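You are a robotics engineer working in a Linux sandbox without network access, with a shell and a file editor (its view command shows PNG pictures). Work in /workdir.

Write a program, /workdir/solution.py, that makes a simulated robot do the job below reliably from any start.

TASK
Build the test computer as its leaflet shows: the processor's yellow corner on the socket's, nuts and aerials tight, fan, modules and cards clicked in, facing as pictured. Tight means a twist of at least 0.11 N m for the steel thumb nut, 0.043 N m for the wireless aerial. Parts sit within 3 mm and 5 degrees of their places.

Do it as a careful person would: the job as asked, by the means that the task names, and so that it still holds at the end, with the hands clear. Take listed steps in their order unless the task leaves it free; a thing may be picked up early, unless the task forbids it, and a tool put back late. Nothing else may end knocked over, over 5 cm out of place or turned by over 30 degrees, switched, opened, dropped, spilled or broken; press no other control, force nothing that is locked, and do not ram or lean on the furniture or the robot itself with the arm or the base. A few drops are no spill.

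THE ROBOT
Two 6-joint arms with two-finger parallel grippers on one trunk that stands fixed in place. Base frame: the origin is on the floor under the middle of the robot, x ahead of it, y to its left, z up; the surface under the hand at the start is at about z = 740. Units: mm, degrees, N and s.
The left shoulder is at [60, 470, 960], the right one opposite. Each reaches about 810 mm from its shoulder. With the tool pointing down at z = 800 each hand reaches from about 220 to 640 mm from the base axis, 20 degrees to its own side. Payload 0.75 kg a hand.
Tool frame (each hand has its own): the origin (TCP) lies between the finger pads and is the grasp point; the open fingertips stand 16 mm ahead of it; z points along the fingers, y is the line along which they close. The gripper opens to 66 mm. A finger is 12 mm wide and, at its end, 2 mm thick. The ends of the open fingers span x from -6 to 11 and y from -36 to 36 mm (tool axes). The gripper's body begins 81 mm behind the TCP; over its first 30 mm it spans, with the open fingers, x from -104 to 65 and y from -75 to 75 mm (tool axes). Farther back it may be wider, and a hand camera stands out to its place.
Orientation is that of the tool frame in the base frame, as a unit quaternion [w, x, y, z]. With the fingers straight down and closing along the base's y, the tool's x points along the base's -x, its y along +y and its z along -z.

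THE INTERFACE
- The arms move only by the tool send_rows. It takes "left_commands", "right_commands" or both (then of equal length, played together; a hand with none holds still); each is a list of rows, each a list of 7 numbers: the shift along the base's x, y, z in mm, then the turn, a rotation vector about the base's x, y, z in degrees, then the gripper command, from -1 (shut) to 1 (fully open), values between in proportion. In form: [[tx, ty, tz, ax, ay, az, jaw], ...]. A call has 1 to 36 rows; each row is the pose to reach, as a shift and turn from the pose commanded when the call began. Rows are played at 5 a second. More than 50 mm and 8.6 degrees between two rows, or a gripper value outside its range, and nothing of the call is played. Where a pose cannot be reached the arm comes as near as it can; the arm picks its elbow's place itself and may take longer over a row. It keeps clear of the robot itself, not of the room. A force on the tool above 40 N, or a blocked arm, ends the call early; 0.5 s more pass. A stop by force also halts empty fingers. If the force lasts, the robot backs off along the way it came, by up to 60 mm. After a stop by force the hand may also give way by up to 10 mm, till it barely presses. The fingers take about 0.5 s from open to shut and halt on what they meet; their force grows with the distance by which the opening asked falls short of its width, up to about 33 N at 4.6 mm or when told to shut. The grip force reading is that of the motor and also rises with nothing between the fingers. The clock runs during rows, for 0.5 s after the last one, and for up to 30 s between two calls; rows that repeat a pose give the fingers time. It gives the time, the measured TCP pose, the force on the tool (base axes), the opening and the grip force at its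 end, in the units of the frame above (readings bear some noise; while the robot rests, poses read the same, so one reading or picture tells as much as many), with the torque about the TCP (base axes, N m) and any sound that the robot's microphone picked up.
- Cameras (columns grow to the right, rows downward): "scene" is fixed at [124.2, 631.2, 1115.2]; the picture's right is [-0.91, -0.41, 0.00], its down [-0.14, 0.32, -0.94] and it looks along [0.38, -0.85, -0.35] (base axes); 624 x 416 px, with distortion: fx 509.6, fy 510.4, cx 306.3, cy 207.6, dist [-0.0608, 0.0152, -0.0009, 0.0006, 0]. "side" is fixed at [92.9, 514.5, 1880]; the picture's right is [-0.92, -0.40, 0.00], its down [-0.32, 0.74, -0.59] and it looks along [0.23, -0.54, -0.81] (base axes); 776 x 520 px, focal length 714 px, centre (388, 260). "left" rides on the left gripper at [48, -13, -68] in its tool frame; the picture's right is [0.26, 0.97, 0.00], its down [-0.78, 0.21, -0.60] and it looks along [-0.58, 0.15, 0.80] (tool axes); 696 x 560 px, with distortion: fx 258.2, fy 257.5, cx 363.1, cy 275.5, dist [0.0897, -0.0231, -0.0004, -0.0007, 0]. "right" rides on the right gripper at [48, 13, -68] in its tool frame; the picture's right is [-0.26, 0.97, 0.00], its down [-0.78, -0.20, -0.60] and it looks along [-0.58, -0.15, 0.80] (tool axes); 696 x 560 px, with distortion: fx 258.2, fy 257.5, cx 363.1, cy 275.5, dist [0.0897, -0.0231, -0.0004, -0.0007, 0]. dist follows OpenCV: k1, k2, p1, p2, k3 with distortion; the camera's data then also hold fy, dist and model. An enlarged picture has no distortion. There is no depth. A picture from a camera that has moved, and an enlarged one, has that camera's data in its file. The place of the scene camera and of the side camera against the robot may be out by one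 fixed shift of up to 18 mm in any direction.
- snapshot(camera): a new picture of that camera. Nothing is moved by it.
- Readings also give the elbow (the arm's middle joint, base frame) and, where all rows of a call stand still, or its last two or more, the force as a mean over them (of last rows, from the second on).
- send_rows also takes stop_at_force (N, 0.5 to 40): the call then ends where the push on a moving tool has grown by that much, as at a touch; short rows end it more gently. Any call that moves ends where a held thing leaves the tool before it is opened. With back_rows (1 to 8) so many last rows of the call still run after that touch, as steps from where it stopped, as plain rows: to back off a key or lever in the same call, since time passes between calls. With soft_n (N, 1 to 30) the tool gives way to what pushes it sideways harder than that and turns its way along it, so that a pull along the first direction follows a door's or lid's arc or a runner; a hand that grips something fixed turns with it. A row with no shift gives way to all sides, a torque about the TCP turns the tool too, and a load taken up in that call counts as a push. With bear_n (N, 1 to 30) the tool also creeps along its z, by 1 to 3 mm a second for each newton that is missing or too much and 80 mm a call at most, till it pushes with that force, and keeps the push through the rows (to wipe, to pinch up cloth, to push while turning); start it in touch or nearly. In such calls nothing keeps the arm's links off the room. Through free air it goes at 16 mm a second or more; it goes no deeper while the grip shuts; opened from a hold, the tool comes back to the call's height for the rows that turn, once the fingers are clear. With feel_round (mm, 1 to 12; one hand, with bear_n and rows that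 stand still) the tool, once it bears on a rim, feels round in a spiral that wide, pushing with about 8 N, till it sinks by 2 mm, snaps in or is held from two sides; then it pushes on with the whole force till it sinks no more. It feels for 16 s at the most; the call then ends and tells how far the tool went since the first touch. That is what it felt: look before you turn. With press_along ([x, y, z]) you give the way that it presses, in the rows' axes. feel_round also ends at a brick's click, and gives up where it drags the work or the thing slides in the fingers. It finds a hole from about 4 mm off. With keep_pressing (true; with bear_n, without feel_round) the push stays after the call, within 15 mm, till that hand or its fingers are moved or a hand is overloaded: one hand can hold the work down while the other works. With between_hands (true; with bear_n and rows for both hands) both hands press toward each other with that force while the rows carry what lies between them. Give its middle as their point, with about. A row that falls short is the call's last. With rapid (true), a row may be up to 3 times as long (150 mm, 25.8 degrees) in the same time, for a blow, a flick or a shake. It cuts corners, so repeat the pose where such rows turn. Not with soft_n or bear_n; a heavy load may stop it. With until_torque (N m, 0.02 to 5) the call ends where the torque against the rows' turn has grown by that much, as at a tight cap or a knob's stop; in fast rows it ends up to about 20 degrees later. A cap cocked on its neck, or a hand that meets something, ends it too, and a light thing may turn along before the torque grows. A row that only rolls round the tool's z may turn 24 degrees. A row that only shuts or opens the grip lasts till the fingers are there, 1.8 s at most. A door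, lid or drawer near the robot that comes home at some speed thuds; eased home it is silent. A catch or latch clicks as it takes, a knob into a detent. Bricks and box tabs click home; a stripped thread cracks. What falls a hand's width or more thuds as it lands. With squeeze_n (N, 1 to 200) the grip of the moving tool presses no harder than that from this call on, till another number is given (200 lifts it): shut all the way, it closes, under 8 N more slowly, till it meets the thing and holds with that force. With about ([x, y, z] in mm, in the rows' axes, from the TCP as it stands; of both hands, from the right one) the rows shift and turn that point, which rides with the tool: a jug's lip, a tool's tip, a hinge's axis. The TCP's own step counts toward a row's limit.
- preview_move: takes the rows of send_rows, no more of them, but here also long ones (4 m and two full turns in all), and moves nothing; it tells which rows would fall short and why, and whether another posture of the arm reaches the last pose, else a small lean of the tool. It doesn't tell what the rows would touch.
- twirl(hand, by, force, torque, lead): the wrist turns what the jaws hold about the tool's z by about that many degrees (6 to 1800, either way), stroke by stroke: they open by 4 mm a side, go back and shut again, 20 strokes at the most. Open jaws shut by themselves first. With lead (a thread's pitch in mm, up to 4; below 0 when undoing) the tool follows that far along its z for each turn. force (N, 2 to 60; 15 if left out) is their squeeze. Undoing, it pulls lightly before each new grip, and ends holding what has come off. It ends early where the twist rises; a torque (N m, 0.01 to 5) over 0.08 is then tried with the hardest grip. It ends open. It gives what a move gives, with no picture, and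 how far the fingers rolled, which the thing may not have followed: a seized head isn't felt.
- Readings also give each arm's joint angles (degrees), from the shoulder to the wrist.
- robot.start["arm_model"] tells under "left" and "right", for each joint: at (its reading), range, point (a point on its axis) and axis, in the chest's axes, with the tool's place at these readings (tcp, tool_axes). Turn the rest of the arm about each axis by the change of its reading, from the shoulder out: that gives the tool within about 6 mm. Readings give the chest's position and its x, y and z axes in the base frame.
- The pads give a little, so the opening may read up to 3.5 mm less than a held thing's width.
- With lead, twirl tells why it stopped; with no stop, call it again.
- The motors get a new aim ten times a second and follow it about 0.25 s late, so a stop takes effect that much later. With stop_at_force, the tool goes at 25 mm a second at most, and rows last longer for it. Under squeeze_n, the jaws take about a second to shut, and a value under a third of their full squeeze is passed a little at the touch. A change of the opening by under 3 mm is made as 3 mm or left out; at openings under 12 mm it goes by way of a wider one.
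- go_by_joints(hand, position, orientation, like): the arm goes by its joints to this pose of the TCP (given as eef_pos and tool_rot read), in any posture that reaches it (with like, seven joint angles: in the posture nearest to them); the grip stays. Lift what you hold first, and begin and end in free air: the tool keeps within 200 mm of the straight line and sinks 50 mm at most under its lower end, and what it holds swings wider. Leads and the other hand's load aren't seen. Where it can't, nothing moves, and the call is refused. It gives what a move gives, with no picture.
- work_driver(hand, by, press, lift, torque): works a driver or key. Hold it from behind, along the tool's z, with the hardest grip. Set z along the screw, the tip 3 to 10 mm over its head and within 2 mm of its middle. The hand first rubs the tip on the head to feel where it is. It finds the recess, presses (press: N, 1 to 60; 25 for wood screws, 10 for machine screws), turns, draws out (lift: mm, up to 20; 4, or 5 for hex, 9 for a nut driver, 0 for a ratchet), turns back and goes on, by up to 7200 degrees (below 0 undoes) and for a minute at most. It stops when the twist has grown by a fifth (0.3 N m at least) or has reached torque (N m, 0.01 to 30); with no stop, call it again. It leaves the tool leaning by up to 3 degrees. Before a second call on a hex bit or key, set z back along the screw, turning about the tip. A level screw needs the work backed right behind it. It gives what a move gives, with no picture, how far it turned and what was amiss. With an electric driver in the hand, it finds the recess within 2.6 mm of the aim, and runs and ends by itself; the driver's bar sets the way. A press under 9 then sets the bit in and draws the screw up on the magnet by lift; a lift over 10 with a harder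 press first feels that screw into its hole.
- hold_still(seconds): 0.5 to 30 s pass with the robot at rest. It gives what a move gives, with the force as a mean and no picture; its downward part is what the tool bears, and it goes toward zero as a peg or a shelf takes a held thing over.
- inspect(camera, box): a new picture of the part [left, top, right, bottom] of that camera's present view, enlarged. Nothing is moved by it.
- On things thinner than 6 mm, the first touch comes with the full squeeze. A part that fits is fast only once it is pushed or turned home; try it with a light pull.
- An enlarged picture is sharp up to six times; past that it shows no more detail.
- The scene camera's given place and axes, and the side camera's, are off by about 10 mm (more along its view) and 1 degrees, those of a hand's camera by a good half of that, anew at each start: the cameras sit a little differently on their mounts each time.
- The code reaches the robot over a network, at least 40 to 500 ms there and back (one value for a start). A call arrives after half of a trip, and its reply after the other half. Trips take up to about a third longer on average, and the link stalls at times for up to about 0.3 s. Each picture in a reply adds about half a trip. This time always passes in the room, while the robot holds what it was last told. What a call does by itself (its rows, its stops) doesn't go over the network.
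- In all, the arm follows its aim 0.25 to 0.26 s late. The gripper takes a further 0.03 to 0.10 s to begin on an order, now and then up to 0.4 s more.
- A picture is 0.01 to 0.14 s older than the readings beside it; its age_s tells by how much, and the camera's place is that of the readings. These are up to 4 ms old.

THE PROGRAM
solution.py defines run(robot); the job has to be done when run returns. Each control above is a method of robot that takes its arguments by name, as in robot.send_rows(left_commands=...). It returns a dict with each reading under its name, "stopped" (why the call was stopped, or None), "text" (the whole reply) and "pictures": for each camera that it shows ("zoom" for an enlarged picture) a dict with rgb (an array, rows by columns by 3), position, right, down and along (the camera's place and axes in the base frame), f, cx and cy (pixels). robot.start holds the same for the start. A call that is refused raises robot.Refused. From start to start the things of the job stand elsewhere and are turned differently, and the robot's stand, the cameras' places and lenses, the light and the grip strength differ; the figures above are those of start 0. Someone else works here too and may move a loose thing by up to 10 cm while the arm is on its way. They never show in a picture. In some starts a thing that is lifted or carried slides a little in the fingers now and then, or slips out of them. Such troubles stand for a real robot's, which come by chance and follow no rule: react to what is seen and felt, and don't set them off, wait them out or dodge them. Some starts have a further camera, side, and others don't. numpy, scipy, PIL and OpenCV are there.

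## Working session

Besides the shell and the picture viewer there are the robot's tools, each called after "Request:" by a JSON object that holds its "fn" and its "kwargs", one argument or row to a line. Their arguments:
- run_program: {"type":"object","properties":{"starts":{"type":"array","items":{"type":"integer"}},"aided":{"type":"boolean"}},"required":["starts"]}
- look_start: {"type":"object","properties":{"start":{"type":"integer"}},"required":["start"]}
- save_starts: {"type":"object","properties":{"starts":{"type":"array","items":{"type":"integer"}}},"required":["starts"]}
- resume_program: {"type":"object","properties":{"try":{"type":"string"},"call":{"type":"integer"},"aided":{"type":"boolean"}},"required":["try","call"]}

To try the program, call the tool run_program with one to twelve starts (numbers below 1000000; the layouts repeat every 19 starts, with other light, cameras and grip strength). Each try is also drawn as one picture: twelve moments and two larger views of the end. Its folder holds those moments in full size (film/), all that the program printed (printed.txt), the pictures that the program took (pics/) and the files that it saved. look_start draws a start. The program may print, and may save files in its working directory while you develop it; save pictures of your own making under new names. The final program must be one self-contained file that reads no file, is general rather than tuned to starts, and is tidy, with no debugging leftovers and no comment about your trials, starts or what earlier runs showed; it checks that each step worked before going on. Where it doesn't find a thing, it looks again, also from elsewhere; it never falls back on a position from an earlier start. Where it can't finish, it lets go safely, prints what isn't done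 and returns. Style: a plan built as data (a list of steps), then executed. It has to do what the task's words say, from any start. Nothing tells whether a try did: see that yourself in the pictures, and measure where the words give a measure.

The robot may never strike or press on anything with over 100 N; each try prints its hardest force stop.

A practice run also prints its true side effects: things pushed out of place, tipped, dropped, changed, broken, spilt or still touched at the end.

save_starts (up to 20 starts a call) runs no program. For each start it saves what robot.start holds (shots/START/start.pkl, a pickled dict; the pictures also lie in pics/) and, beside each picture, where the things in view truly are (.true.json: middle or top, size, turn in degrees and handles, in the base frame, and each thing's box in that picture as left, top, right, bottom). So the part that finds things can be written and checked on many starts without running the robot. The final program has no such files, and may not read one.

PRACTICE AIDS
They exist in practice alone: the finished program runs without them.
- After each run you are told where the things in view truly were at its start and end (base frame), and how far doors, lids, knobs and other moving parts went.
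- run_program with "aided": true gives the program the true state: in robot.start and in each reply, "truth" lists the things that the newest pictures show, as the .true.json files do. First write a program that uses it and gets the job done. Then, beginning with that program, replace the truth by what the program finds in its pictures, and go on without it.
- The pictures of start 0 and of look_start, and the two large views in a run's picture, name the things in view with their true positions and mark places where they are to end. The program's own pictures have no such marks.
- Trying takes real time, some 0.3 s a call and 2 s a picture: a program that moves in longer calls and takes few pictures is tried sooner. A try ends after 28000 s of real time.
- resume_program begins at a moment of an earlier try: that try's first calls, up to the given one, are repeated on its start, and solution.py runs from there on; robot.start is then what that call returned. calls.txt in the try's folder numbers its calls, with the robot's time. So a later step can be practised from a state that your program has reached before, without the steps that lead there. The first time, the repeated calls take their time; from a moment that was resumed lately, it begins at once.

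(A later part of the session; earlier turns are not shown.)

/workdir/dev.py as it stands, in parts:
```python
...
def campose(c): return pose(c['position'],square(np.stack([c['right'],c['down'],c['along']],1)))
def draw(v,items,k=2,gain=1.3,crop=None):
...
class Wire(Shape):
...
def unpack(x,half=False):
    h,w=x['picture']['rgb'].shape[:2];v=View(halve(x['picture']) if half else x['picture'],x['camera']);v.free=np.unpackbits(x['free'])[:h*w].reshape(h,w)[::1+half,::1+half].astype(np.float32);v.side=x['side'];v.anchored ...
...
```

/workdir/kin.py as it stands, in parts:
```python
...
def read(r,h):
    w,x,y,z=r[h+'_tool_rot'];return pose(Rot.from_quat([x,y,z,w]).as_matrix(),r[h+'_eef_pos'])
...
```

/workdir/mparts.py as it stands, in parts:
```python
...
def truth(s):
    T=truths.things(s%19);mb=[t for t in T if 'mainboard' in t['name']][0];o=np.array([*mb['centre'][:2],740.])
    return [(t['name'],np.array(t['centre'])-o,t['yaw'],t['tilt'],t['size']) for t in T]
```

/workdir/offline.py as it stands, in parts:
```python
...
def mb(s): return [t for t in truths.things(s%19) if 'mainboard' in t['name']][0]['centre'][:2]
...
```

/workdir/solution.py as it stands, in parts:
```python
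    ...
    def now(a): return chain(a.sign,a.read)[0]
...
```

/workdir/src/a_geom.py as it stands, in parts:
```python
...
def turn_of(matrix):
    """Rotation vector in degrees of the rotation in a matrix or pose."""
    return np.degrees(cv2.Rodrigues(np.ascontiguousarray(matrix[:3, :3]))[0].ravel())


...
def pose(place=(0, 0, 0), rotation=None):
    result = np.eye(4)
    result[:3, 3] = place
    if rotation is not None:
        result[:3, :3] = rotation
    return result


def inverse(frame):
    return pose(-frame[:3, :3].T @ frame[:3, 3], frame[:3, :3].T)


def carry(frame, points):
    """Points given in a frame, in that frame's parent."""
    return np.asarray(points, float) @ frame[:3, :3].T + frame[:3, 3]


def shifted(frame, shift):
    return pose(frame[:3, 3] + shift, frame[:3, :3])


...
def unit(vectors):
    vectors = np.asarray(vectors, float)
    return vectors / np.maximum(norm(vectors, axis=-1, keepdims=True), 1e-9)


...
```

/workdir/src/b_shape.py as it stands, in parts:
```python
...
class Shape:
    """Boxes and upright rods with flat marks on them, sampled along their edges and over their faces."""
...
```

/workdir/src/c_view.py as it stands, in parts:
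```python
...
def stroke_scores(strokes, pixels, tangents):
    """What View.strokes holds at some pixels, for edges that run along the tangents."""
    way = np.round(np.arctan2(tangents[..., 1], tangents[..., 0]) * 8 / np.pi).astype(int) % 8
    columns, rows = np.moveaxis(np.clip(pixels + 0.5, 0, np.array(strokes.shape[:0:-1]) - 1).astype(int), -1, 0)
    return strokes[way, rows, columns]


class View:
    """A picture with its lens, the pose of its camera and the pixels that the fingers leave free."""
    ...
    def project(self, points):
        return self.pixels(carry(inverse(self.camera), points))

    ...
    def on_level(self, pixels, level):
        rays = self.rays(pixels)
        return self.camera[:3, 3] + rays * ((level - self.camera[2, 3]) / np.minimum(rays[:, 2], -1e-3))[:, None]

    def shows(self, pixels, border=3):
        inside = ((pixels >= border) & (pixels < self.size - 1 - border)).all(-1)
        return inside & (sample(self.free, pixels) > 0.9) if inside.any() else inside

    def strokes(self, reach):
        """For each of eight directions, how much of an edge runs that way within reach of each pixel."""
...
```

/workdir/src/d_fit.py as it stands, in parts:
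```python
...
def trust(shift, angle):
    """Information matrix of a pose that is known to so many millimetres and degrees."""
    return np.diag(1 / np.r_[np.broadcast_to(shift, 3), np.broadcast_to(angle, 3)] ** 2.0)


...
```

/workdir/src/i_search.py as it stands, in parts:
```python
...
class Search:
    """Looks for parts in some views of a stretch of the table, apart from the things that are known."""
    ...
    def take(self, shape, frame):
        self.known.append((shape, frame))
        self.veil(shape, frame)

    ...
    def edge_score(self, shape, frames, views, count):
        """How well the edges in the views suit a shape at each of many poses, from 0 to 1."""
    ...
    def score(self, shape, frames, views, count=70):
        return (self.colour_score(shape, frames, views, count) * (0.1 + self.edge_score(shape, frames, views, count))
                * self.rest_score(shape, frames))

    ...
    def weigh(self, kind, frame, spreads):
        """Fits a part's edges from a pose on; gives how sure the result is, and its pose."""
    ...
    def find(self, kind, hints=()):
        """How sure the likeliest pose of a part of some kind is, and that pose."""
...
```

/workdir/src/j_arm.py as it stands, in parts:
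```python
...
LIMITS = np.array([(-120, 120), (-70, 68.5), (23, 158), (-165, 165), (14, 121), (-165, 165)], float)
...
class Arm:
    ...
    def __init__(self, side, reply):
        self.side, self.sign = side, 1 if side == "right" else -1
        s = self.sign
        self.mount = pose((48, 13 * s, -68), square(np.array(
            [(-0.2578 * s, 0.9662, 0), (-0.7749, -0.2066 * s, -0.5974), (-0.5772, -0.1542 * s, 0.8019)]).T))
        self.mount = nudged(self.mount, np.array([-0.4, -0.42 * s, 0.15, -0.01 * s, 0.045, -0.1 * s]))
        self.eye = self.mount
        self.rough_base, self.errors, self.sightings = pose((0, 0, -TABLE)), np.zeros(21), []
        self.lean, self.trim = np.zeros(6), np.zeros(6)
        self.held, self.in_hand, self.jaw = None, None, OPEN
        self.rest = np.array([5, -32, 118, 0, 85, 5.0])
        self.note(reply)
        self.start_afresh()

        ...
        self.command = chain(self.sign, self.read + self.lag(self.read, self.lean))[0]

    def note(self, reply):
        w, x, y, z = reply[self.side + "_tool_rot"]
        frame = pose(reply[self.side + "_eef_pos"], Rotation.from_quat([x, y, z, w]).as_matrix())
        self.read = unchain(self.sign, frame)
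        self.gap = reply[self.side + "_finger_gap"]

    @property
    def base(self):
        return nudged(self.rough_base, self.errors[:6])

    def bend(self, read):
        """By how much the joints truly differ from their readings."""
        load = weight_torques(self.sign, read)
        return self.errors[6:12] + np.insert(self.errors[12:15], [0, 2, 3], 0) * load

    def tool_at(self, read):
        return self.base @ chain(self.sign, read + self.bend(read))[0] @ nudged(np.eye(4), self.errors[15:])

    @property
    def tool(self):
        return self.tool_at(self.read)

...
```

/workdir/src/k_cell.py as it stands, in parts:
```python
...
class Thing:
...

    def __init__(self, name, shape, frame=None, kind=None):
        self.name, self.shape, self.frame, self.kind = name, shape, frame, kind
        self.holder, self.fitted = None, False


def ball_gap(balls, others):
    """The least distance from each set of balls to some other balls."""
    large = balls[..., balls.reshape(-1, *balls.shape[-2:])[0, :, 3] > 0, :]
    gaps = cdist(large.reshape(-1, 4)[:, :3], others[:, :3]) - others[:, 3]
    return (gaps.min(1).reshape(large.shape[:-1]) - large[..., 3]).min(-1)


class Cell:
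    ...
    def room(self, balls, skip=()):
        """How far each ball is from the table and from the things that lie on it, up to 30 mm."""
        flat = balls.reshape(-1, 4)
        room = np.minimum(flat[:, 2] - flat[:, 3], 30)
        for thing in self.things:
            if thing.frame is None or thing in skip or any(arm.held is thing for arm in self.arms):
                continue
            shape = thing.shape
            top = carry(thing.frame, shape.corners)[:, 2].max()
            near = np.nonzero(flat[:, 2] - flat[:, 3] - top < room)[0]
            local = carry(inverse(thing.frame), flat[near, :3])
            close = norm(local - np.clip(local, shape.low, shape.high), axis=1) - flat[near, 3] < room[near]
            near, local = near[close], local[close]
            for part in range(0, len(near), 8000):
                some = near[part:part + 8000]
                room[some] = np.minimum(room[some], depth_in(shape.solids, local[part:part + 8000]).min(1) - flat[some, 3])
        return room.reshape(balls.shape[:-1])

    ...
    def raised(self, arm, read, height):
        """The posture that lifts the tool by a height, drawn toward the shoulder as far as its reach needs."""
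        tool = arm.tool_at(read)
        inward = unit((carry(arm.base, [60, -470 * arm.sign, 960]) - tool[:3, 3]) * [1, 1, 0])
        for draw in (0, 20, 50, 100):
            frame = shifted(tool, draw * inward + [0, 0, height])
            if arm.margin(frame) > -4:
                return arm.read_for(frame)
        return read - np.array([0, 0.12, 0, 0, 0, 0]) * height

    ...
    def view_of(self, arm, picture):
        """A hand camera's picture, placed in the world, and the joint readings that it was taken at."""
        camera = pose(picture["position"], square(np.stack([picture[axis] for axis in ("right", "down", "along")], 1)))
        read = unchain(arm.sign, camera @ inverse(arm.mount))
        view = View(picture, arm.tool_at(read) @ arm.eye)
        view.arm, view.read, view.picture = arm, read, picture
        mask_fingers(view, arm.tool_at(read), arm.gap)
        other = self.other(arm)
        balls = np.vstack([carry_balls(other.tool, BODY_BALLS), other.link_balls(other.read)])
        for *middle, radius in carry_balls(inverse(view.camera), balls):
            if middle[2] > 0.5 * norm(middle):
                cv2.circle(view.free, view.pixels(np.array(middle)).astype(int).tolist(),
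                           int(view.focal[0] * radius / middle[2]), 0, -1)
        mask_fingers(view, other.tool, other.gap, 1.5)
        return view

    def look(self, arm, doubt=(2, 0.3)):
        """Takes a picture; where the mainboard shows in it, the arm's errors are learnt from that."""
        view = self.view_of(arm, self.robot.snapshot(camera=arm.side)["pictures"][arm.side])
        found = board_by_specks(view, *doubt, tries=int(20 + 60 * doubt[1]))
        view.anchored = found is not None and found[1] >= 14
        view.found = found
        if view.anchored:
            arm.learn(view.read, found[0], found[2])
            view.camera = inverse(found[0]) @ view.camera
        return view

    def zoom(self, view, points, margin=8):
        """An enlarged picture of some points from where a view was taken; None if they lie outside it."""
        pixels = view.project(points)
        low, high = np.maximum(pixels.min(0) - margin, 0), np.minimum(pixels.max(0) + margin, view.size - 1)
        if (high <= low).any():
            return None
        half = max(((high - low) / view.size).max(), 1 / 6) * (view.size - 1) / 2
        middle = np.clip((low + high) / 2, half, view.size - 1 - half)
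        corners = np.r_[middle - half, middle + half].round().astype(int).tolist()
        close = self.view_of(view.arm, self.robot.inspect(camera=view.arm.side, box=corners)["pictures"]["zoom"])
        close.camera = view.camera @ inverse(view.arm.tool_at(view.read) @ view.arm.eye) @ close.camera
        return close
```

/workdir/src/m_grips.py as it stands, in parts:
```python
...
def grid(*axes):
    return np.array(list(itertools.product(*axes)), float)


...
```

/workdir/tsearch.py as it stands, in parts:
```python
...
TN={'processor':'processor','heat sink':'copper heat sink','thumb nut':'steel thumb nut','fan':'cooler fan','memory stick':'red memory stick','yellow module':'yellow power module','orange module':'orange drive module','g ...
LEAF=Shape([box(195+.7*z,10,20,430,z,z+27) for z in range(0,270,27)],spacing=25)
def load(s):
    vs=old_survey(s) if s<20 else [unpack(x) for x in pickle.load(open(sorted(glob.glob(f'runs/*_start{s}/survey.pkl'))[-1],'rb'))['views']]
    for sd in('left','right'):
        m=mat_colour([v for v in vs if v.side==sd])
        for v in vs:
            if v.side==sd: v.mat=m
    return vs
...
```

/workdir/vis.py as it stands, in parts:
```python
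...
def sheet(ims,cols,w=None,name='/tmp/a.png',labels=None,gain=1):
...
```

```bash
cd /workdir
python3 - <<'E'
p='/workdir/src/k_cell.py';s=open(p).read()
s=s.replace('''    def __init__(self, name, shape, frame=None, kind=None):
        self.name, self.shape, self.frame, self.kind = name, shape, frame, kind
        self.holder, self.fitted = None, False
''','''    def __init__(self, name, shape, frame=None, kind=None, veil=0.0):
        self.name, self.shape, self.frame, self.kind, self.veil = name, shape, frame, kind, veil
        self.holder, self.fitted = None, False

    @property
    def middle(self):
        return carry(self.frame, self.shape.middle)
''')
s=s.replace('''    large = balls[..., balls.reshape(-1, *balls.shape[-2:])[0, :, 3] > 0, :]
    gaps = cdist(large.reshape(-1, 4)[:, :3], others[:, :3]) - others[:, 3]
    return (gaps.min(1).reshape(large.shape[:-1]) - large[..., 3]).min(-1)
''','''    flat = balls.reshape(-1, 4)
    gaps = [(cdist(flat[first:first + 8000, :3], others[:, :3]) - others[:, 3]).min(1) for first in range(0, len(flat), 8000)]
    return (np.concatenate(gaps).reshape(balls.shape[:-1]) - balls[..., 3]).min(-1)
''')
s=s.replace('''        view.arm, view.read, view.picture = arm, read, picture
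''','''        view.arm, view.read, view.picture, view.mat = arm, read, picture, arm.mat
''')
s=s.replace('''        view.found = found
''','')
s=s.replace('''        close = self.view_of(view.arm, self.robot.inspect(camera=view.arm.side, box=corners)["pictures"]["zoom"])
''','''        picture = self.robot.inspect(camera=view.arm.side, box=corners)["pictures"]["zoom"]
        halved = cv2.resize(picture["rgb"], None, fx=0.5, fy=0.5, interpolation=cv2.INTER_AREA)
        close = self.view_of(view.arm, dict(picture, rgb=halved, f=picture["f"] / 2, fy=picture.get("fy", picture["f"]) / 2,
                                            cx=picture["cx"] / 2 - 0.25, cy=picture["cy"] / 2 - 0.25))
''')
open(p,'w').write(s)
p='/workdir/src/j_arm.py';s=open(p).read()
s=s.replace("        self.eye = self.mount\n","        self.eye, self.mat = self.mount, None\n")
s=s.replace('''    def bend(self, read):''','''    @property
    def shoulder(self):
        return carry(self.base, [60, -470 * self.sign, 960])

    def bend(self, read):''')
open(p,'w').write(s)
p='/workdir/src/k_cell.py';s=open(p).read()
s=s.replace("unit((carry(arm.base, [60, -470 * arm.sign, 960]) - tool[:3, 3]) * [1, 1, 0])","unit((arm.shoulder - tool[:3, 3]) * [1, 1, 0])")
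open(p,'w').write(s)
E
cat > t.py <<'E'
from tsearch import *
from m_grips import *
LEAFLET = Shape([box(0, 0, 1, 420, 0, 297)], spacing=10)
for s in (4,5,7,10,11,13,15,19,23,24,26,34):
    vs=load(s);S=Search(vs,[],[]);t0=time.time()
    lean=pose((-96.4,0,5.2),ry(30))
    views=sorted(vs,key=lambda v:-v.shows(v.project(carry(pose((290,10,0))@lean,LEAFLET.edges[:,0]))).sum())[:6]
    fr=np.array([pose((x,y,0),rz(a))@lean for x,y,a in grid(range(245,340,5),range(-40,70,6),np.arange(-15,16,1.5))])
    sc=S.edge_score(LEAFLET,fr,views,60);res=[]
    for i in np.argsort(-sc)[:4]:
        X,sup,_=fit(LEAFLET,fr[i],views,(4,2.5,1.5),(fr[i],trust((10,10,1),(.5,.5,3))));res.append((sup,X))
    sup,X=max(res,key=lambda r:r[0]);Y=X@inverse(lean);t=[t for t in truth(s) if 'leaf' in t[0]][0]
    print(s,f'{time.time()-t0:.1f}s {sc.max():.2f} {sup:.2f}',Y[:3,3],turn_of(Y),t[1],t[2]+90)
E
./py t.py
```

```text
4 1.6s 0.50 0.69 [269.89  28.34  -1.59] [ 0.    0.89 -0.81] [270.  28. 133.] -1.0
5 1.5s 0.57 0.69 [305.5   -0.51  -1.  ] [-0.01  0.7   2.95] [306.   0. 133.] 3.0Traceback (most recent call last):
  File "/workdir/t.py", line 12, in <module>
    sup,X=max(res,key=lambda r:r[0]);Y=X@inverse(lean);t=[t for t in truth(s) if 'leaf' in t[0]][0]
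                                                         ~~~~~~~~~~~~~~~~~~~~~~~~~~~~~~~~~~~~~~~^^^
IndexError: list index out of range
```

```bash
cd /workdir && sed -i "s/t=\[t for t in truth(s) if 'leaf' in t\[0\]\]\[0\]/t=([t for t in truth(s) if 'leaf' in t[0]]+[(0,0,0)])[0]/" t.py && ./py t.py
```

```text
4 1.5s 0.50 0.69 [269.89  28.34  -1.59] [ 0.    0.89 -0.81] [270.  28. 133.] -1.0
5 1.3s 0.57 0.69 [305.5   -0.51  -1.  ] [-0.01  0.7   2.95] [306.   0. 133.] 3.0
7 1.3s 0.57 0.66 [296.22   8.43  -1.01] [0.01 0.74 3.35] 0 90
10 1.5s 0.59 0.67 [315.93  14.14  -0.96] [-0.2   0.7  -0.32] 0 90
11 1.4s 0.54 0.65 [291.33  -5.54  -1.16] [-0.01  0.84 -3.95] 0 90
13 1.6s 0.58 0.69 [289.75  21.47  -1.3 ] [ 0.1   1.01 -5.54] 0 90
15 1.5s 0.54 0.72 [310.75  21.46  -0.2 ] [ 0.05 -0.06 -7.62] 0 90
19 1.5s 0.62 0.69 [311.16   3.89  -0.4 ] [ 0.03  0.29 -9.  ] [311.   4. 133.] -9.0
23 1.4s 0.51 0.63 [269.53  27.5   -1.16] [-0.06  0.87 -0.87] [270.  28. 133.] -1.0
24 1.4s 0.49 0.61 [305.6   -0.78   0.03] [0.1  0.09 3.05] [306.   0. 133.] 3.0
26 1.4s 0.57 0.68 [296.03   8.48  -1.07] [0.03 0.85 3.37] 0 90
34 1.5s 0.56 0.66 [310.15  21.29  -0.12] [-0.09  0.19 -7.7 ] 0 90
```

```bash
cd /workdir && cat > t.py <<'E'
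from tsearch import *
from m_grips import *
for s in (23,24,26,34):
    vs=load(s);S=Search(vs,[(MAINBOARD,np.eye(4)),(TRAY,np.eye(4))],[(MAINBOARD,np.eye(4),.4),(FLOOR,np.eye(4),.6),(LEAF,np.eye(4),.4)])
    parts=[]
    for k in KINDS:
        q,X=S.find(k);S.take(k.shape,X);parts.append((k,q,X))
    pickle.dump([(KINDS.index(k),q,X) for k,q,X in parts],open(f'data/coarse{s}.pkl','wb'))
E
./py t.py; cat > t.py <<'E'
from tsearch import *
from m_grips import *
for s in map(int,sys.argv[1:]):
    vs=load(s);mat={v.side:v.mat for v in vs};parts=[(KINDS[i],q,X) for i,q,X in pickle.load(open(f'data/coarse{s}.pkl','rb'))]
    C=pickle.load(open(f'runs/018_start{s}/close.pkl','rb'));out=[]
    for k,q,X in parts:
        c=carry(X,k.shape.middle);mine=[d for d in C if d['name']!='board' and norm(d['c']-c)<15][:2]
        if not mine: continue
        views=[unpack(d['view']) for d in mine]+[unpack(d['zoom'],True) for d in mine]
        for v in views: v.mat=mat[v.side]
        known=[(MAINBOARD,np.eye(4)),(TRAY,np.eye(4))]+[(k2.shape,X2) for k2,_,X2 in parts if X2 is not X]
        t0=time.time();S=Search(views,known,[(MAINBOARD,np.eye(4),.4),(FLOOR,np.eye(4),.6),(LEAF,np.eye(4),.4)]+[(a,b,0) for a,b in known[2:]],c[:2]-130,c[:2]+130)
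        q1,X1=S.weigh(k,X,(2.5,1.5,1,.7))
        tw=sorted([S.weigh(k,X1@t,(1.5,1,.7,.5))[0] for t in k.twins])[::-1];t1=time.time()-t0
        wrong=max(S.weigh(k,shifted(X,[d*np.cos(a),d*np.sin(a),0]),(2.5,1.5,1,.7,.5))[0] for d in(18,40) for a in(0,2,4))
        t0=time.time();q2,X2=S.find(k,[X])
        out.append(f"{k.name[:4]} {q:.2f}>{tw[0]:.2f}/{tw[1] if len(tw)>1 else 0:.2f} wrong {wrong:.2f} find {q2:.2f} d{norm(carry(X2,k.shape.middle)-carry(X1,k.shape.middle)):.1f} ({t1:.1f},{time.time()-t0:.1f}s)")
    print(s,*out,sep='\n  ')
E
./py t.py 23 24 > /tmp/o1 & ./py t.py 26 34 > /tmp/o2; wait; paste /tmp/o1 /tmp/o2
```

```text
23	26
  yell 0.59>0.56/0.47 wrong 0.14 find 0.56 d0.0 (0.4,1.6s)	  yell 0.50>0.45/0.30 wrong 0.09 find 0.46 d1.6 (0.3,1.3s)
  memo 0.42>0.39/0.18 wrong 0.26 find 0.38 d0.0 (0.4,2.0s)	  memo 0.54>0.49/0.24 wrong 0.32 find 0.49 d0.0 (0.4,2.0s)
  memo 0.22>0.36/0.29 wrong 0.18 find 0.37 d0.6 (0.4,2.1s)	  memo 0.45>0.42/0.20 wrong 0.27 find 0.42 d0.0 (0.4,2.1s)
  soun 0.45>0.58/0.49 wrong 0.13 find 0.58 d0.0 (0.5,1.6s)	  soun 0.52>0.51/0.35 wrong 0.03 find 0.52 d0.0 (0.4,1.9s)
  heat 0.48>0.34/0.09 wrong 0.11 find 0.34 d0.0 (0.5,1.9s)	  heat 0.28>0.37/0.25 wrong 0.11 find 0.37 d0.3 (0.5,2.1s)
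  oran 0.46>0.40/0.28 wrong 0.12 find 0.40 d0.1 (0.3,1.5s)	  oran 0.43>0.41/0.30 wrong 0.08 find 0.41 d0.0 (0.3,1.4s)
  grap 0.42>0.37/0.28 wrong 0.11 find 0.37 d0.0 (0.6,2.1s)	  grap 0.41>0.47/0.41 wrong 0.17 find 0.47 d0.2 (0.6,1.6s)
  fan 0.65>0.50/0.00 wrong 0.11 find 0.50 d0.0 (0.3,1.4s)	  fan 0.54>0.55/0.00 wrong 0.08 find 0.55 d0.1 (0.3,1.4s)
  proc 0.41>0.48/0.41 wrong 0.16 find 0.48 d0.0 (0.4,1.4s)	  proc 0.38>0.45/0.40 wrong 0.12 find 0.46 d0.1 (0.4,1.4s)
  aeri 0.46>0.50/0.16 wrong 0.14 find 0.49 d0.1 (0.4,1.3s)	  aeri 0.42>0.49/0.13 wrong 0.05 find 0.49 d0.0 (0.4,1.3s)
  aeri 0.42>0.44/0.19 wrong 0.11 find 0.46 d2.6 (0.5,1.6s)	  aeri 0.39>0.46/0.14 wrong 0.10 find 0.45 d0.0 (0.4,1.7s)
  thum 0.43>0.30/0.26 wrong 0.10 find 0.35 d3.5 (0.3,1.2s)	  thum 0.36>0.39/0.32 wrong 0.07 find 0.39 d0.0 (0.3,1.3s)
  thum 0.40>0.04/0.03 wrong 0.04 find 0.07 d62.3 (0.3,1.0s)	  thum 0.19>0.18/0.17 wrong 0.04 find 0.25 d3.6 (0.3,1.3s)
24	34
  yell 0.62>0.48/0.33 wrong 0.12 find 0.48 d0.1 (0.3,1.4s)	  yell 0.55>0.49/0.40 wrong 0.18 find 0.49 d5.9 (0.3,1.6s)
  memo 0.43>0.36/0.24 wrong 0.26 find 0.36 d0.0 (0.4,1.8s)	  memo 0.47>0.46/0.23 wrong 0.29 find 0.46 d0.0 (0.4,1.9s)
  memo 0.40>0.39/0.26 wrong 0.37 find 0.38 d0.4 (0.4,1.9s)	  memo 0.45>0.46/0.23 wrong 0.29 find 0.46 d0.3 (0.4,1.9s)
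  soun 0.58>0.59/0.48 wrong 0.15 find 0.59 d0.0 (0.4,1.3s)	  soun 0.49>0.56/0.49 wrong 0.11 find 0.56 d0.1 (0.4,1.5s)
  heat 0.50>0.39/0.09 wrong 0.14 find 0.39 d0.0 (0.4,1.5s)	  heat 0.39>0.38/0.22 wrong 0.16 find 0.38 d0.1 (0.5,2.0s)
  oran 0.51>0.35/0.26 wrong 0.08 find 0.44 d76.1 (0.3,1.2s)	  oran 0.54>0.48/0.40 wrong 0.11 find 0.48 d0.0 (0.3,1.4s)
  grap 0.60>0.44/0.41 wrong 0.14 find 0.44 d0.0 (0.5,1.9s)	  grap 0.53>0.39/0.29 wrong 0.26 find 0.39 d0.0 (0.5,1.8s)
  fan 0.64>0.61/0.00 wrong 0.07 find 0.62 d0.0 (0.3,1.4s)	  fan 0.46>0.42/0.00 wrong 0.08 find 0.42 d0.0 (0.3,1.2s)
  proc 0.40>0.43/0.38 wrong 0.13 find 0.43 d0.1 (0.4,1.5s)	  proc 0.38>0.45/0.38 wrong 0.11 find 0.45 d0.0 (0.4,1.4s)
  aeri 0.44>0.45/0.16 wrong 0.19 find 0.47 d0.0 (0.5,1.7s)	  aeri 0.39>0.47/0.18 wrong 0.09 find 0.48 d0.0 (0.4,1.7s)
  aeri 0.44>0.52/0.18 wrong 0.12 find 0.52 d0.0 (0.4,1.3s)	  aeri 0.37>0.50/0.15 wrong 0.08 find 0.50 d0.0 (0.4,1.5s)
  thum 0.40>0.40/0.30 wrong 0.05 find 0.40 d0.0 (0.3,1.3s)	  thum 0.36>0.36/0.25 wrong 0.06 find 0.38 d0.6 (0.3,1.3s)
  thum 0.40>0.48/0.32 wrong 0.08 find 0.48 d0.0 (0.3,1.2s)	  thum 0.35>0.33/0.27 wrong 0.03 find 0.33 d0.0 (0.3,0.9s)
```

```bash
cd /workdir && cat > t.py <<'E'
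from tsearch import *
from m_grips import *
ims=[]
for s,idx in ((23,12),(26,12),(24,5),(34,0),(23,11)):
    vs=load(s);mat={v.side:v.mat for v in vs};parts=[(KINDS[i],q,X) for i,q,X in pickle.load(open(f'data/coarse{s}.pkl','rb'))]
    C=pickle.load(open(f'runs/018_start{s}/close.pkl','rb'));out=[]
    for k,q,X in parts[idx:idx+1]:
        c=carry(X,k.shape.middle);mine=[d for d in C if d['name']!='board' and norm(d['c']-c)<15][:2]
        views=[unpack(d['view']) for d in mine]+[unpack(d['zoom'],True) for d in mine]
        for v in views: v.mat=mat[v.side]
        known=[(MAINBOARD,np.eye(4)),(TRAY,np.eye(4))]+[(k2.shape,X2) for k2,_,X2 in parts if X2 is not X]
        S=Search(views,known,[(MAINBOARD,np.eye(4),.4),(FLOOR,np.eye(4),.6),(LEAF,np.eye(4),.4)]+[(a,b,0) for a,b in known[2:]],c[:2]-130,c[:2]+130)
        q2,X2=S.find(k,[X]);print(s,k.name,c,carry(X2,k.shape.middle),[v.anchored for v in views])
        ims+=[cv2.resize(draw(views[0],[(k.shape,X2),(k.shape,X)],k=3,crop=1.6),(350,280))]+[draw(v,[(k.shape,X2)],k=1) for v in views[2:]]
sheet(ims,3,w=380)
E
./py t.py; grep -n "def sheet" -A8 vis.py
```

```text
23 thumb nut [-198.64  163.05   12.48] [-196.77   99.88   11.74] [False, False, 0, 0]
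26 thumb nut [-171.11  171.82   11.14] [-174.72  172.95    9.06] [False, False, 0, 0]
24 orange module [   9.89 -294.55   37.46] [  14.52 -365.28   11.42] [False, False, 0, 0]
34 yellow module [ 143.07 -344.33   16.51] [ 140.71 -339.7    17.6 ] [False, False, 0, 0]
23 thumb nut [124.55 250.55  18.53] [127.79 249.15  20.43] [False, False, 0, 0]
14:def sheet(ims,cols,w=None,name='/tmp/a.png',labels=None,gain=1):
15-    from PIL import Image
16-    if w: ims=[cv2.resize(i,(w,int(round(i.shape[0]*w/i.shape[1]))),interpolation=cv2.INTER_AREA if w<i.shape[1] else cv2.INTER_CUBIC) for i in ims]
17-    H=max(i.shape[0] for i in ims);W=max(i.shape[1] for i in ims);rows=-(-len(ims)//cols)
18-    o=np.zeros((H*rows,W*cols,3),np.uint8)
19-    for k,i in enumerate(ims):
20-        i=np.ascontiguousarray((255*(i/255.)**(1/gain)).astype(np.uint8))
21-        cv2.putText(i,str(labels[k] if labels else k),(3,14),0,.5,(255,0,255),1)
22-        o[k//cols*H:k//cols*H+i.shape[0],k%cols*W:k%cols*W+i.shape[1]]=i
```

View /tmp/a.png

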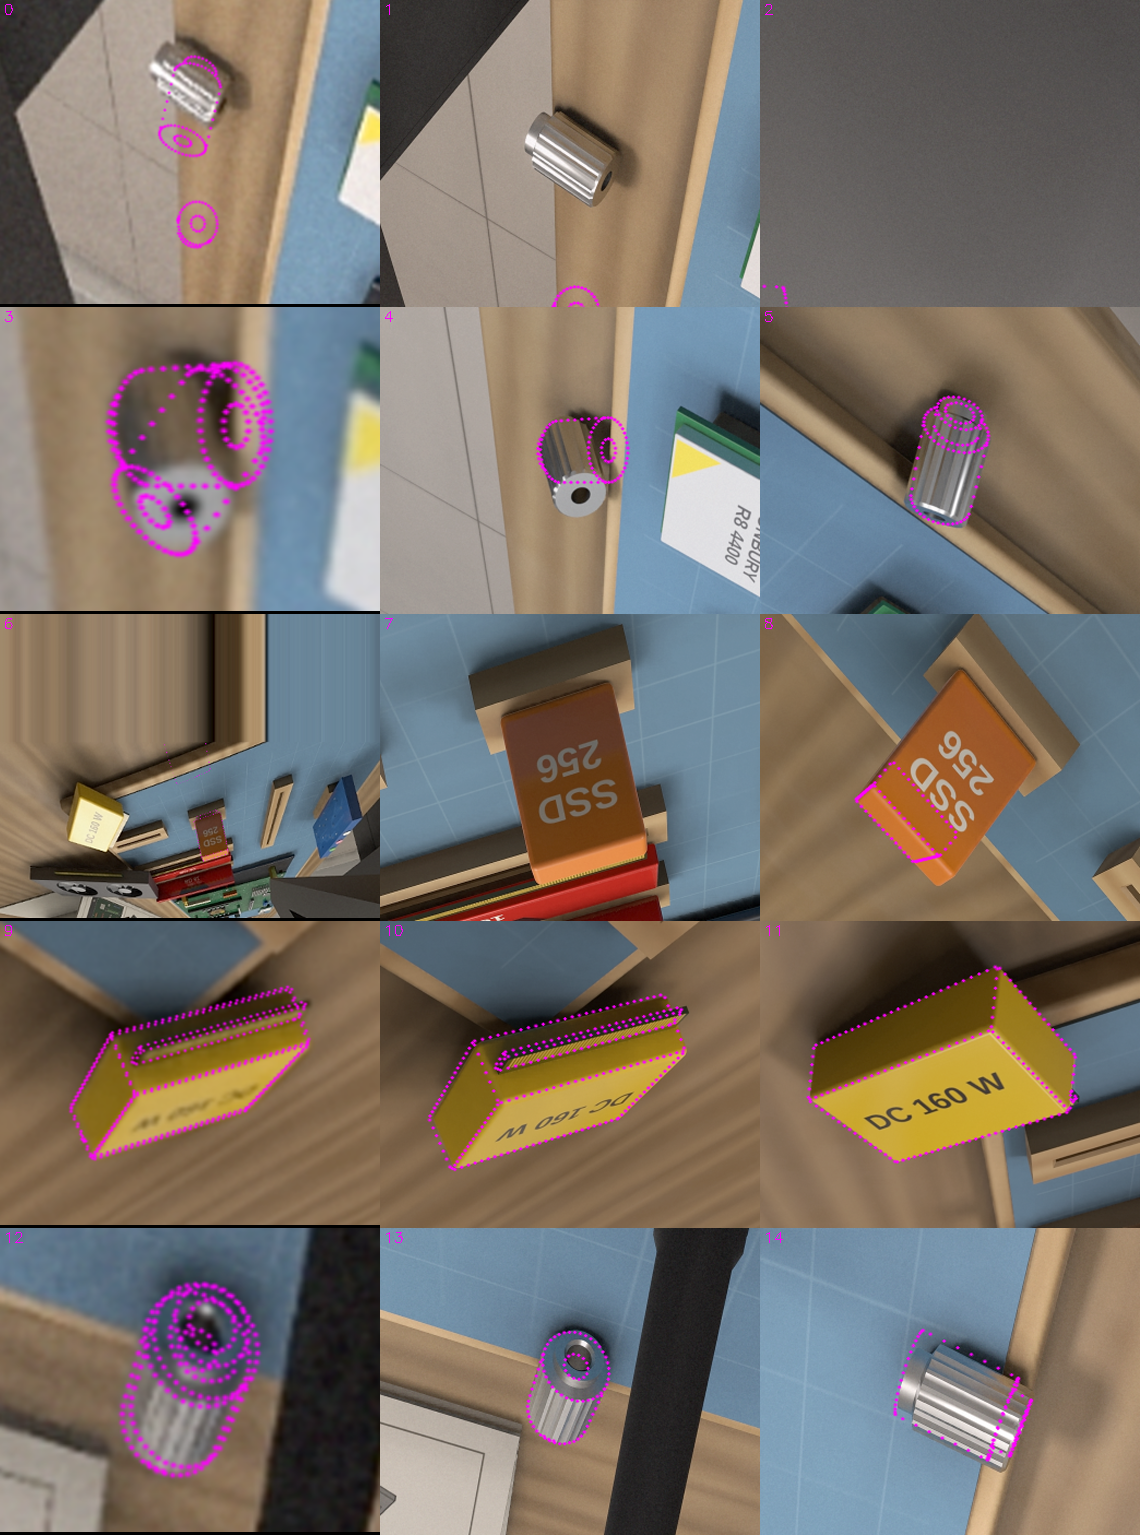

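```bash
cd /workdir && cat > closeload.py <<'E'
from tsearch import *
from m_grips import *
def cases(s,only=None,n=2):
    vs=load(s);mat={v.side:v.mat for v in vs};parts=[(KINDS[i],q,X) for i,q,X in pickle.load(open(f'data/coarse{s}.pkl','rb'))]
    C=pickle.load(open(f'runs/018_start{s}/close.pkl','rb'))
    for k,q,X in parts:
        if only and k not in only: continue
        c=carry(X,k.shape.middle);mine=[d for d in C if d['name']!='board' and norm(d['c']-c)<15]
        mine=[d for d in mine if d['zoom']['picture']['rgb'].std()>8][:n]
        if not mine: continue
        views=[unpack(d['view']) for d in mine]+[unpack(d['zoom'],True) for d in mine]
        for v in views: v.mat=mat[v.side]
        known=[(MAINBOARD,np.eye(4)),(TRAY,np.eye(4))]+[(k2.shape,X2) for k2,_,X2 in parts if X2 is not X]
        S=Search(views,known,[(MAINBOARD,np.eye(4),.4),(FLOOR,np.eye(4),.6),(LEAF,np.eye(4),.4)]+[(a,b,0) for a,b in known[2:]],c[:2]-130,c[:2]+130)
        t=min((t for t in truth(s) if t[0]==TN[k.name]),key=lambda t:norm(t[1]-c))
        yield k,X,S,views,t
E
cat > t.py <<'E'
from closeload import *
ims=[]
for s in map(int,sys.argv[1:]):
  for k,X,S,views,t in cases(s,[NUT]):
    rnd=np.random.default_rng(0);c=carry(X,k.shape.middle);t0=time.time()
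    R=Rotation.random(20000,random_state=1).as_matrix();F=np.tile(np.eye(4),(len(R),1,1));F[:,:3,:3]=R;F[:,:3,3]=c+rnd.normal(size=(len(R),3))*3;F=F@pose(-k.shape.middle)
    sc=S.score(k.shape,F,views,50);t1=time.time()-t0
    res=sorted([S.weigh(k,F[i],(2,1.2,.7,.5))+(r,) for r,i in enumerate(np.argsort(-sc)[:60])],key=lambda r:-r[0])
    best=res[0][1];print(s,t[1],t[3],f'{t1:.1f}s {time.time()-t0:.1f}s');seen=[]
    for q,Y,r in res:
        if all(Y[:3,2]@Z[:3,2]<.95 for Z in seen) and len(seen)<3:
            seen.append(Y);same=[r2 for q2,Y2,r2 in res if Y2[:3,2]@Y[:3,2]>.95]
            print(f'   {q:.2f} d={norm(carry(Y,k.shape.middle)-t[1]):.1f} tilt {np.degrees(np.arccos(Y[2,2])):.0f} yaw {np.degrees(np.arctan2(Y[1,2],Y[0,2])):.0f} first rank {min(same)} n {len(same)}')
    ims+=[cv2.resize(draw(v,[(k.shape,best)],k=2,crop=1.5),(200,160)) for v in views[2:]]
sheet(ims,8,name=f'/tmp/n{sys.argv[1]}.png')
E
./py t.py 23 24 > /tmp/o1 & ./py t.py 26 34 > /tmp/o2; wait; cat /tmp/o1 /tmp/o2; ./py -c "
import cv2,numpy as np
cv2.imwrite('/tmp/a.png',np.vstack([cv2.imread('/tmp/n23.png'),cv2.imread('/tmp/n26.png')]))"
```

```text
23 [124. 250.  19.] 90 4.0s 5.9s
   0.39 d=3.4 tilt 96 yaw -12 first rank 0 n 37
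   0.34 d=7.2 tilt 90 yaw 174 first rank 1 n 14
   0.30 d=4.5 tilt 86 yaw 6 first rank 0 n 31
23 [-202.  165.    7.] 90 2.2s 3.9s
   0.08 d=8.9 tilt 56 yaw 94 first rank 21 n 2
   0.07 d=5.4 tilt 71 yaw 176 first rank 0 n 11
   0.07 d=6.3 tilt 65 yaw -161 first rank 5 n 12
24 [-116.  257.   19.] 90 3.7s 5.4s
   0.40 d=0.9 tilt 89 yaw 9 first rank 0 n 40
   0.29 d=1.7 tilt 99 yaw -174 first rank 26 n 4
   0.26 d=3.7 tilt 77 yaw 178 first rank 36 n 5
24 [-148.   58.   19.] 90 3.1s 5.2s
   0.48 d=0.3 tilt 92 yaw -116 first rank 0 n 35
   0.30 d=2.5 tilt 73 yaw -124 first rank 10 n 14
   0.28 d=2.0 tilt 93 yaw 63 first rank 3 n 16
26 [147. 130.   7.] 90 3.6s 5.3s
   0.40 d=1.2 tilt 93 yaw -177 first rank 0 n 41
   0.28 d=2.5 tilt 71 yaw 166 first rank 3 n 17
   0.27 d=3.1 tilt 52 yaw 176 first rank 27 n 4
26 [-176.  171.   12.] 45 2.8s 4.7s
   0.37 d=0.7 tilt 45 yaw 11 first rank 0 n 5
   0.31 d=4.0 tilt 131 yaw -165 first rank 1 n 10
   0.22 d=1.3 tilt 28 yaw -15 first rank 13 n 1
34 [-118.  357.    8.] 90 3.1s 5.0s
   0.40 d=0.9 tilt 91 yaw 161 first rank 0 n 26
   0.27 d=0.9 tilt 96 yaw -23 first rank 12 n 4
   0.26 d=4.1 tilt 94 yaw 7 first rank 34 n 4
34 [168. 291.   8.] 90 2.3s 4.2s
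   0.33 d=0.3 tilt 91 yaw 30 first rank 0 n 27
   0.26 d=2.0 tilt 93 yaw -147 first rank 3 n 13
   0.24 d=1.7 tilt 82 yaw 50 first rank 2 n 9
```

View /tmp/a.png

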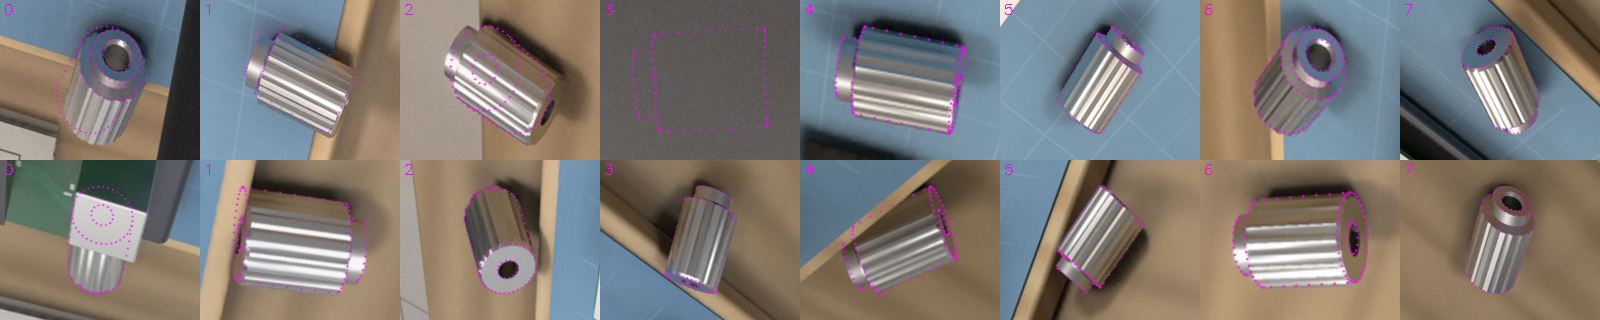

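```bash
cd /workdir && cat > t.py <<'E'
from closeload import *
ims=[]
for s in (23,24,26,34):
    C=pickle.load(open(f'runs/018_start{s}/close.pkl','rb'))
    for d in C:
        if d['zoom']['picture']['rgb'].std()<14: print(s,d['name'],d['view']['side'],d['view']['read'],d['view']['camera'][:3,3]);ims.append(d['view']['picture']['rgb'])
sheet(ims[:4],4,w=330)
for s in (23,24,26,34):
  for k,X,S,views,t in cases(s,[FAN,PROCESSOR,YELLOW,SOUND,SINK],n=4):
    n=len(views)//2;X=S.weigh(k,X,(2.5,1.5,1,.7))[1];o=[]
    for v in views[n:]:
        Y,sup,_=fit(k.shape,X,[v],(1.5,1,.5,.3),(X,trust(1.5,.5)));d=Y[:3,3]-X[:3,3];r=unit(X[:3,3]-v.camera[:3,3]);o.append(f'{norm(d-r*(d@r)):.1f}')
    print(s,k.name[:5],*o,end=' | ')
  print()
E
./py t.py
```

```text
23 steel thumb nut left [ 99.69  36.38  85.18 -36.38  90.68  81.43] [-381.3    88.09  149.7 ]
23 yello 0.2 0.5 0.2 0.4 | 23 sound 0.5 0.3 0.2 0.1 | 23 heat  0.1 0.2 0.4 | 23 fan 0.9 0.2 0.0 0.6 | 23 proce 0.6 0.2 0.9 0.2 | 
24 yello 0.1 0.3 0.2 0.1 | 24 sound 0.4 0.4 0.1 0.9 | 24 heat  0.3 0.2 0.1 | 24 fan 0.1 0.3 0.1 0.1 | 24 proce 0.2 0.3 0.0 0.0 | 
26 yello 0.5 1.1 0.4 0.1 | 26 sound 0.9 0.4 0.2 0.2 | 26 heat  0.1 0.3 0.2 0.1 | 26 fan 0.7 0.3 0.9 0.2 | 26 proce 0.5 0.2 0.4 0.2 | 
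34 yello 0.5 0.5 0.3 0.4 | 34 sound 0.6 0.3 0.3 0.4 | 34 heat  0.3 0.5 0.2 0.1 | 34 fan 0.1 0.2 0.1 0.1 | 34 proce 0.5 0.4 0.1 0.2 | 
```

View /tmp/a.png

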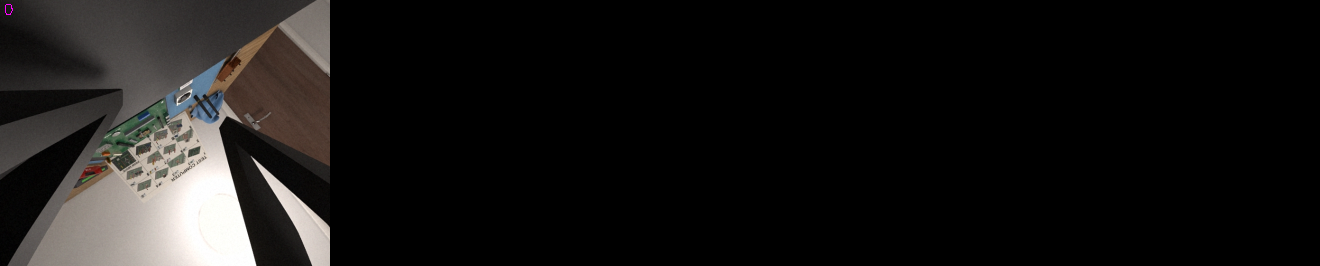

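```bash
cd /workdir && cat > t.py <<'E'
from closeload import *
st=pickle.load(open('shots/0/start.pkl','rb'));p=st['pictures']['side'];v=View(p,campose(p))
for z in (800,833,860): print(z,v.on_level([(501,183),(770,196),(400,470),(545,100)],z)[:,:2].round().tolist())
from offline import mb
ims=[]
for s in (23,19,13):
    vs=load(s);o=np.array([*mb(s),740])
    line=np.array([(x,y,z) for x,z in((190,833),) for y in range(-600,600,15)])-o
    for v in sorted(vs,key=lambda v:-v.shows(v.project(line)).sum())[:2]:
        im=np.ascontiguousarray(v.rgb.copy())
        for u in v.project(line): cv2.circle(im,(int(u[0]),int(u[1])),2,(255,0,255),-1)
        ims.append(im)
sheet(ims,3,w=420,gain=1.5)
E
./py t.py
```

```text
800 [[270.0, -477.0], [-236.0, -657.0], [229.0, 152.0], [257.0, -754.0]]
833 [[264.0, -447.0], [-226.0, -621.0], [225.0, 163.0], [252.0, -715.0]]
860 [[260.0, -422.0], [-217.0, -591.0], [221.0, 172.0], [247.0, -684.0]]
```

View /tmp/a.png

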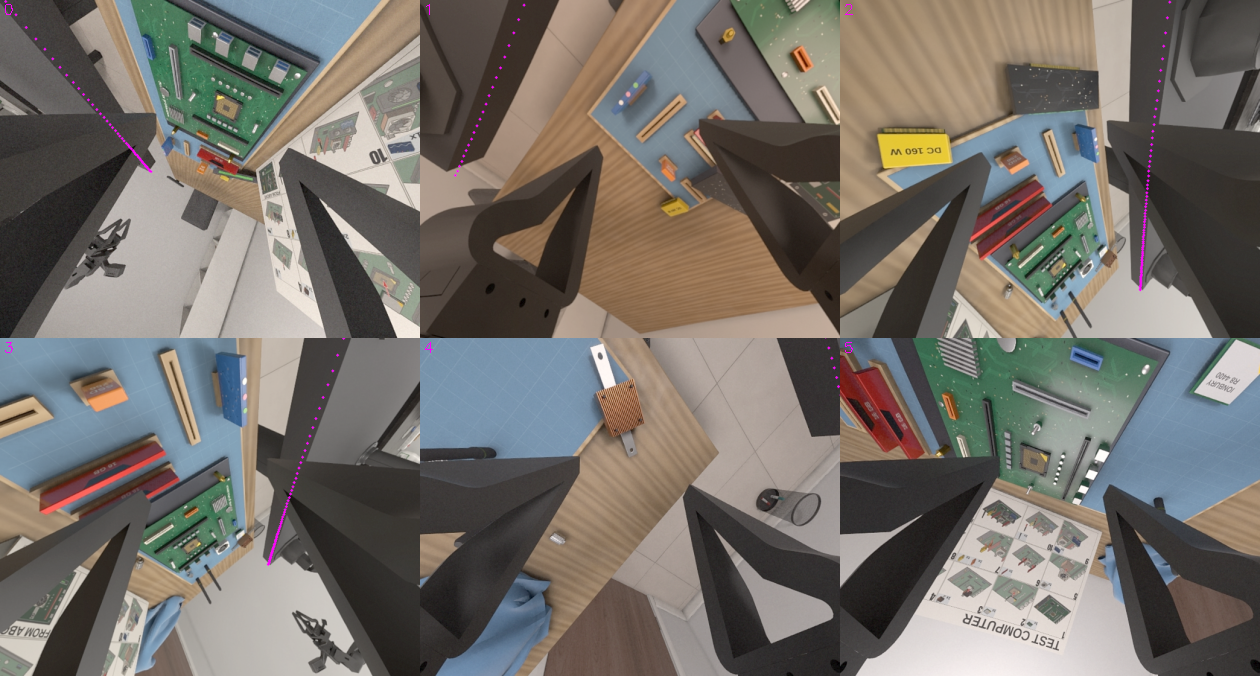

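```bash
cd /workdir && cat > t.py <<'E'
from closeload import *
from offline import mb
views=[]
def deck(p): return Wire([box(p['x']-200,0,400,2*p['y'],p['z0'],p['z1'])],spacing=12)
par=dict(x=198,y=620,z0=790,z1=833)
for s in (23,19,13,4,5,10,11,15,7):
    vs=load(s);o=np.array([*mb(s),740])
    line=np.array([(x,y,z) for x,z in((190,833),) for y in range(-600,600,15)])-o
    for v in sorted(vs,key=lambda v:-v.shows(v.project(line)).sum())[:3]:
        v.camera=shifted(v.camera,o);views.append(v)
best=None;S=Search(views[:1],[],[]) if 0 else None
st=[v.strokes(2) for v in views]
xs=np.arange(150,240,2.);zs=np.arange(760,900,2.);sc=np.zeros((len(xs),len(zs)))
for v,k in zip(views,st):
    P=np.stack(np.meshgrid(xs,np.arange(-560,560,25.),zs,indexing='ij'),-1);u=v.project(P);sc+=(stroke_scores(k,u,v.project(P+[0,1,0])-u)*v.shows(u)).sum(1)
for _ in range(4):
    i,j=np.unravel_index(sc.argmax(),sc.shape);print(xs[i],zs[j],sc[i,j]);sc[max(i-4,0):i+5,max(j-4,0):j+5]=0
E
./py t.py
```

```text
176.0 770.0 296.14828181266785
186.0 780.0 274.9629245400429
166.0 760.0 257.11787939071655
196.0 786.0 241.045540753752
```

```bash
cd /workdir && cat > t.py <<'E'
from closeload import *
from offline import mb
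views=[]
for s in (23,24,26,34,19,13,10):
    vs=load(s);o=np.array([*mb(s),740])
    if s>20: vs+=[unpack(d['view']) for d in pickle.load(open(f'runs/018_start{s}/close.pkl','rb'))]
    line=np.array([(x,y,z) for x,z in((190,800),) for y in range(-600,600,15)])-o
    for v in vs:
        if v.shows(v.project(line)).sum()>12: v.camera=shifted(v.camera,o);views.append(v)
print(len(views))
xs=np.arange(120,260,2.);zs=np.arange(720,900,2.);sc=np.zeros((len(xs),len(zs)));P=np.stack(np.meshgrid(xs,np.arange(-560,560,25.),zs,indexing='ij'),-1)
for v in views:
    k=v.strokes(1);u=v.project(P);sh=v.shows(u);sc+=(stroke_scores(k,u,v.project(P+[0,1,0])-u)*sh).sum(1)/(sh.sum(1)+5)
im=cv2.resize((255*(sc-sc.min())/np.ptp(sc)).astype(np.uint8).T[::-1],None,fx=4,fy=4);cv2.imwrite('/tmp/a.png',im)
for _ in range(4):
    i,j=np.unravel_index(sc.argmax(),sc.shape);print(xs[i],zs[j],sc[i,j]);sc[max(i-6,0):i+7,max(j-6,0):j+7]=0
E
./py t.py
```

```text
100
178.0 772.0 62.490127145773656
176.0 834.0 46.53763685610798
164.0 762.0 43.05000280206024
192.0 782.0 41.608213220994436
```

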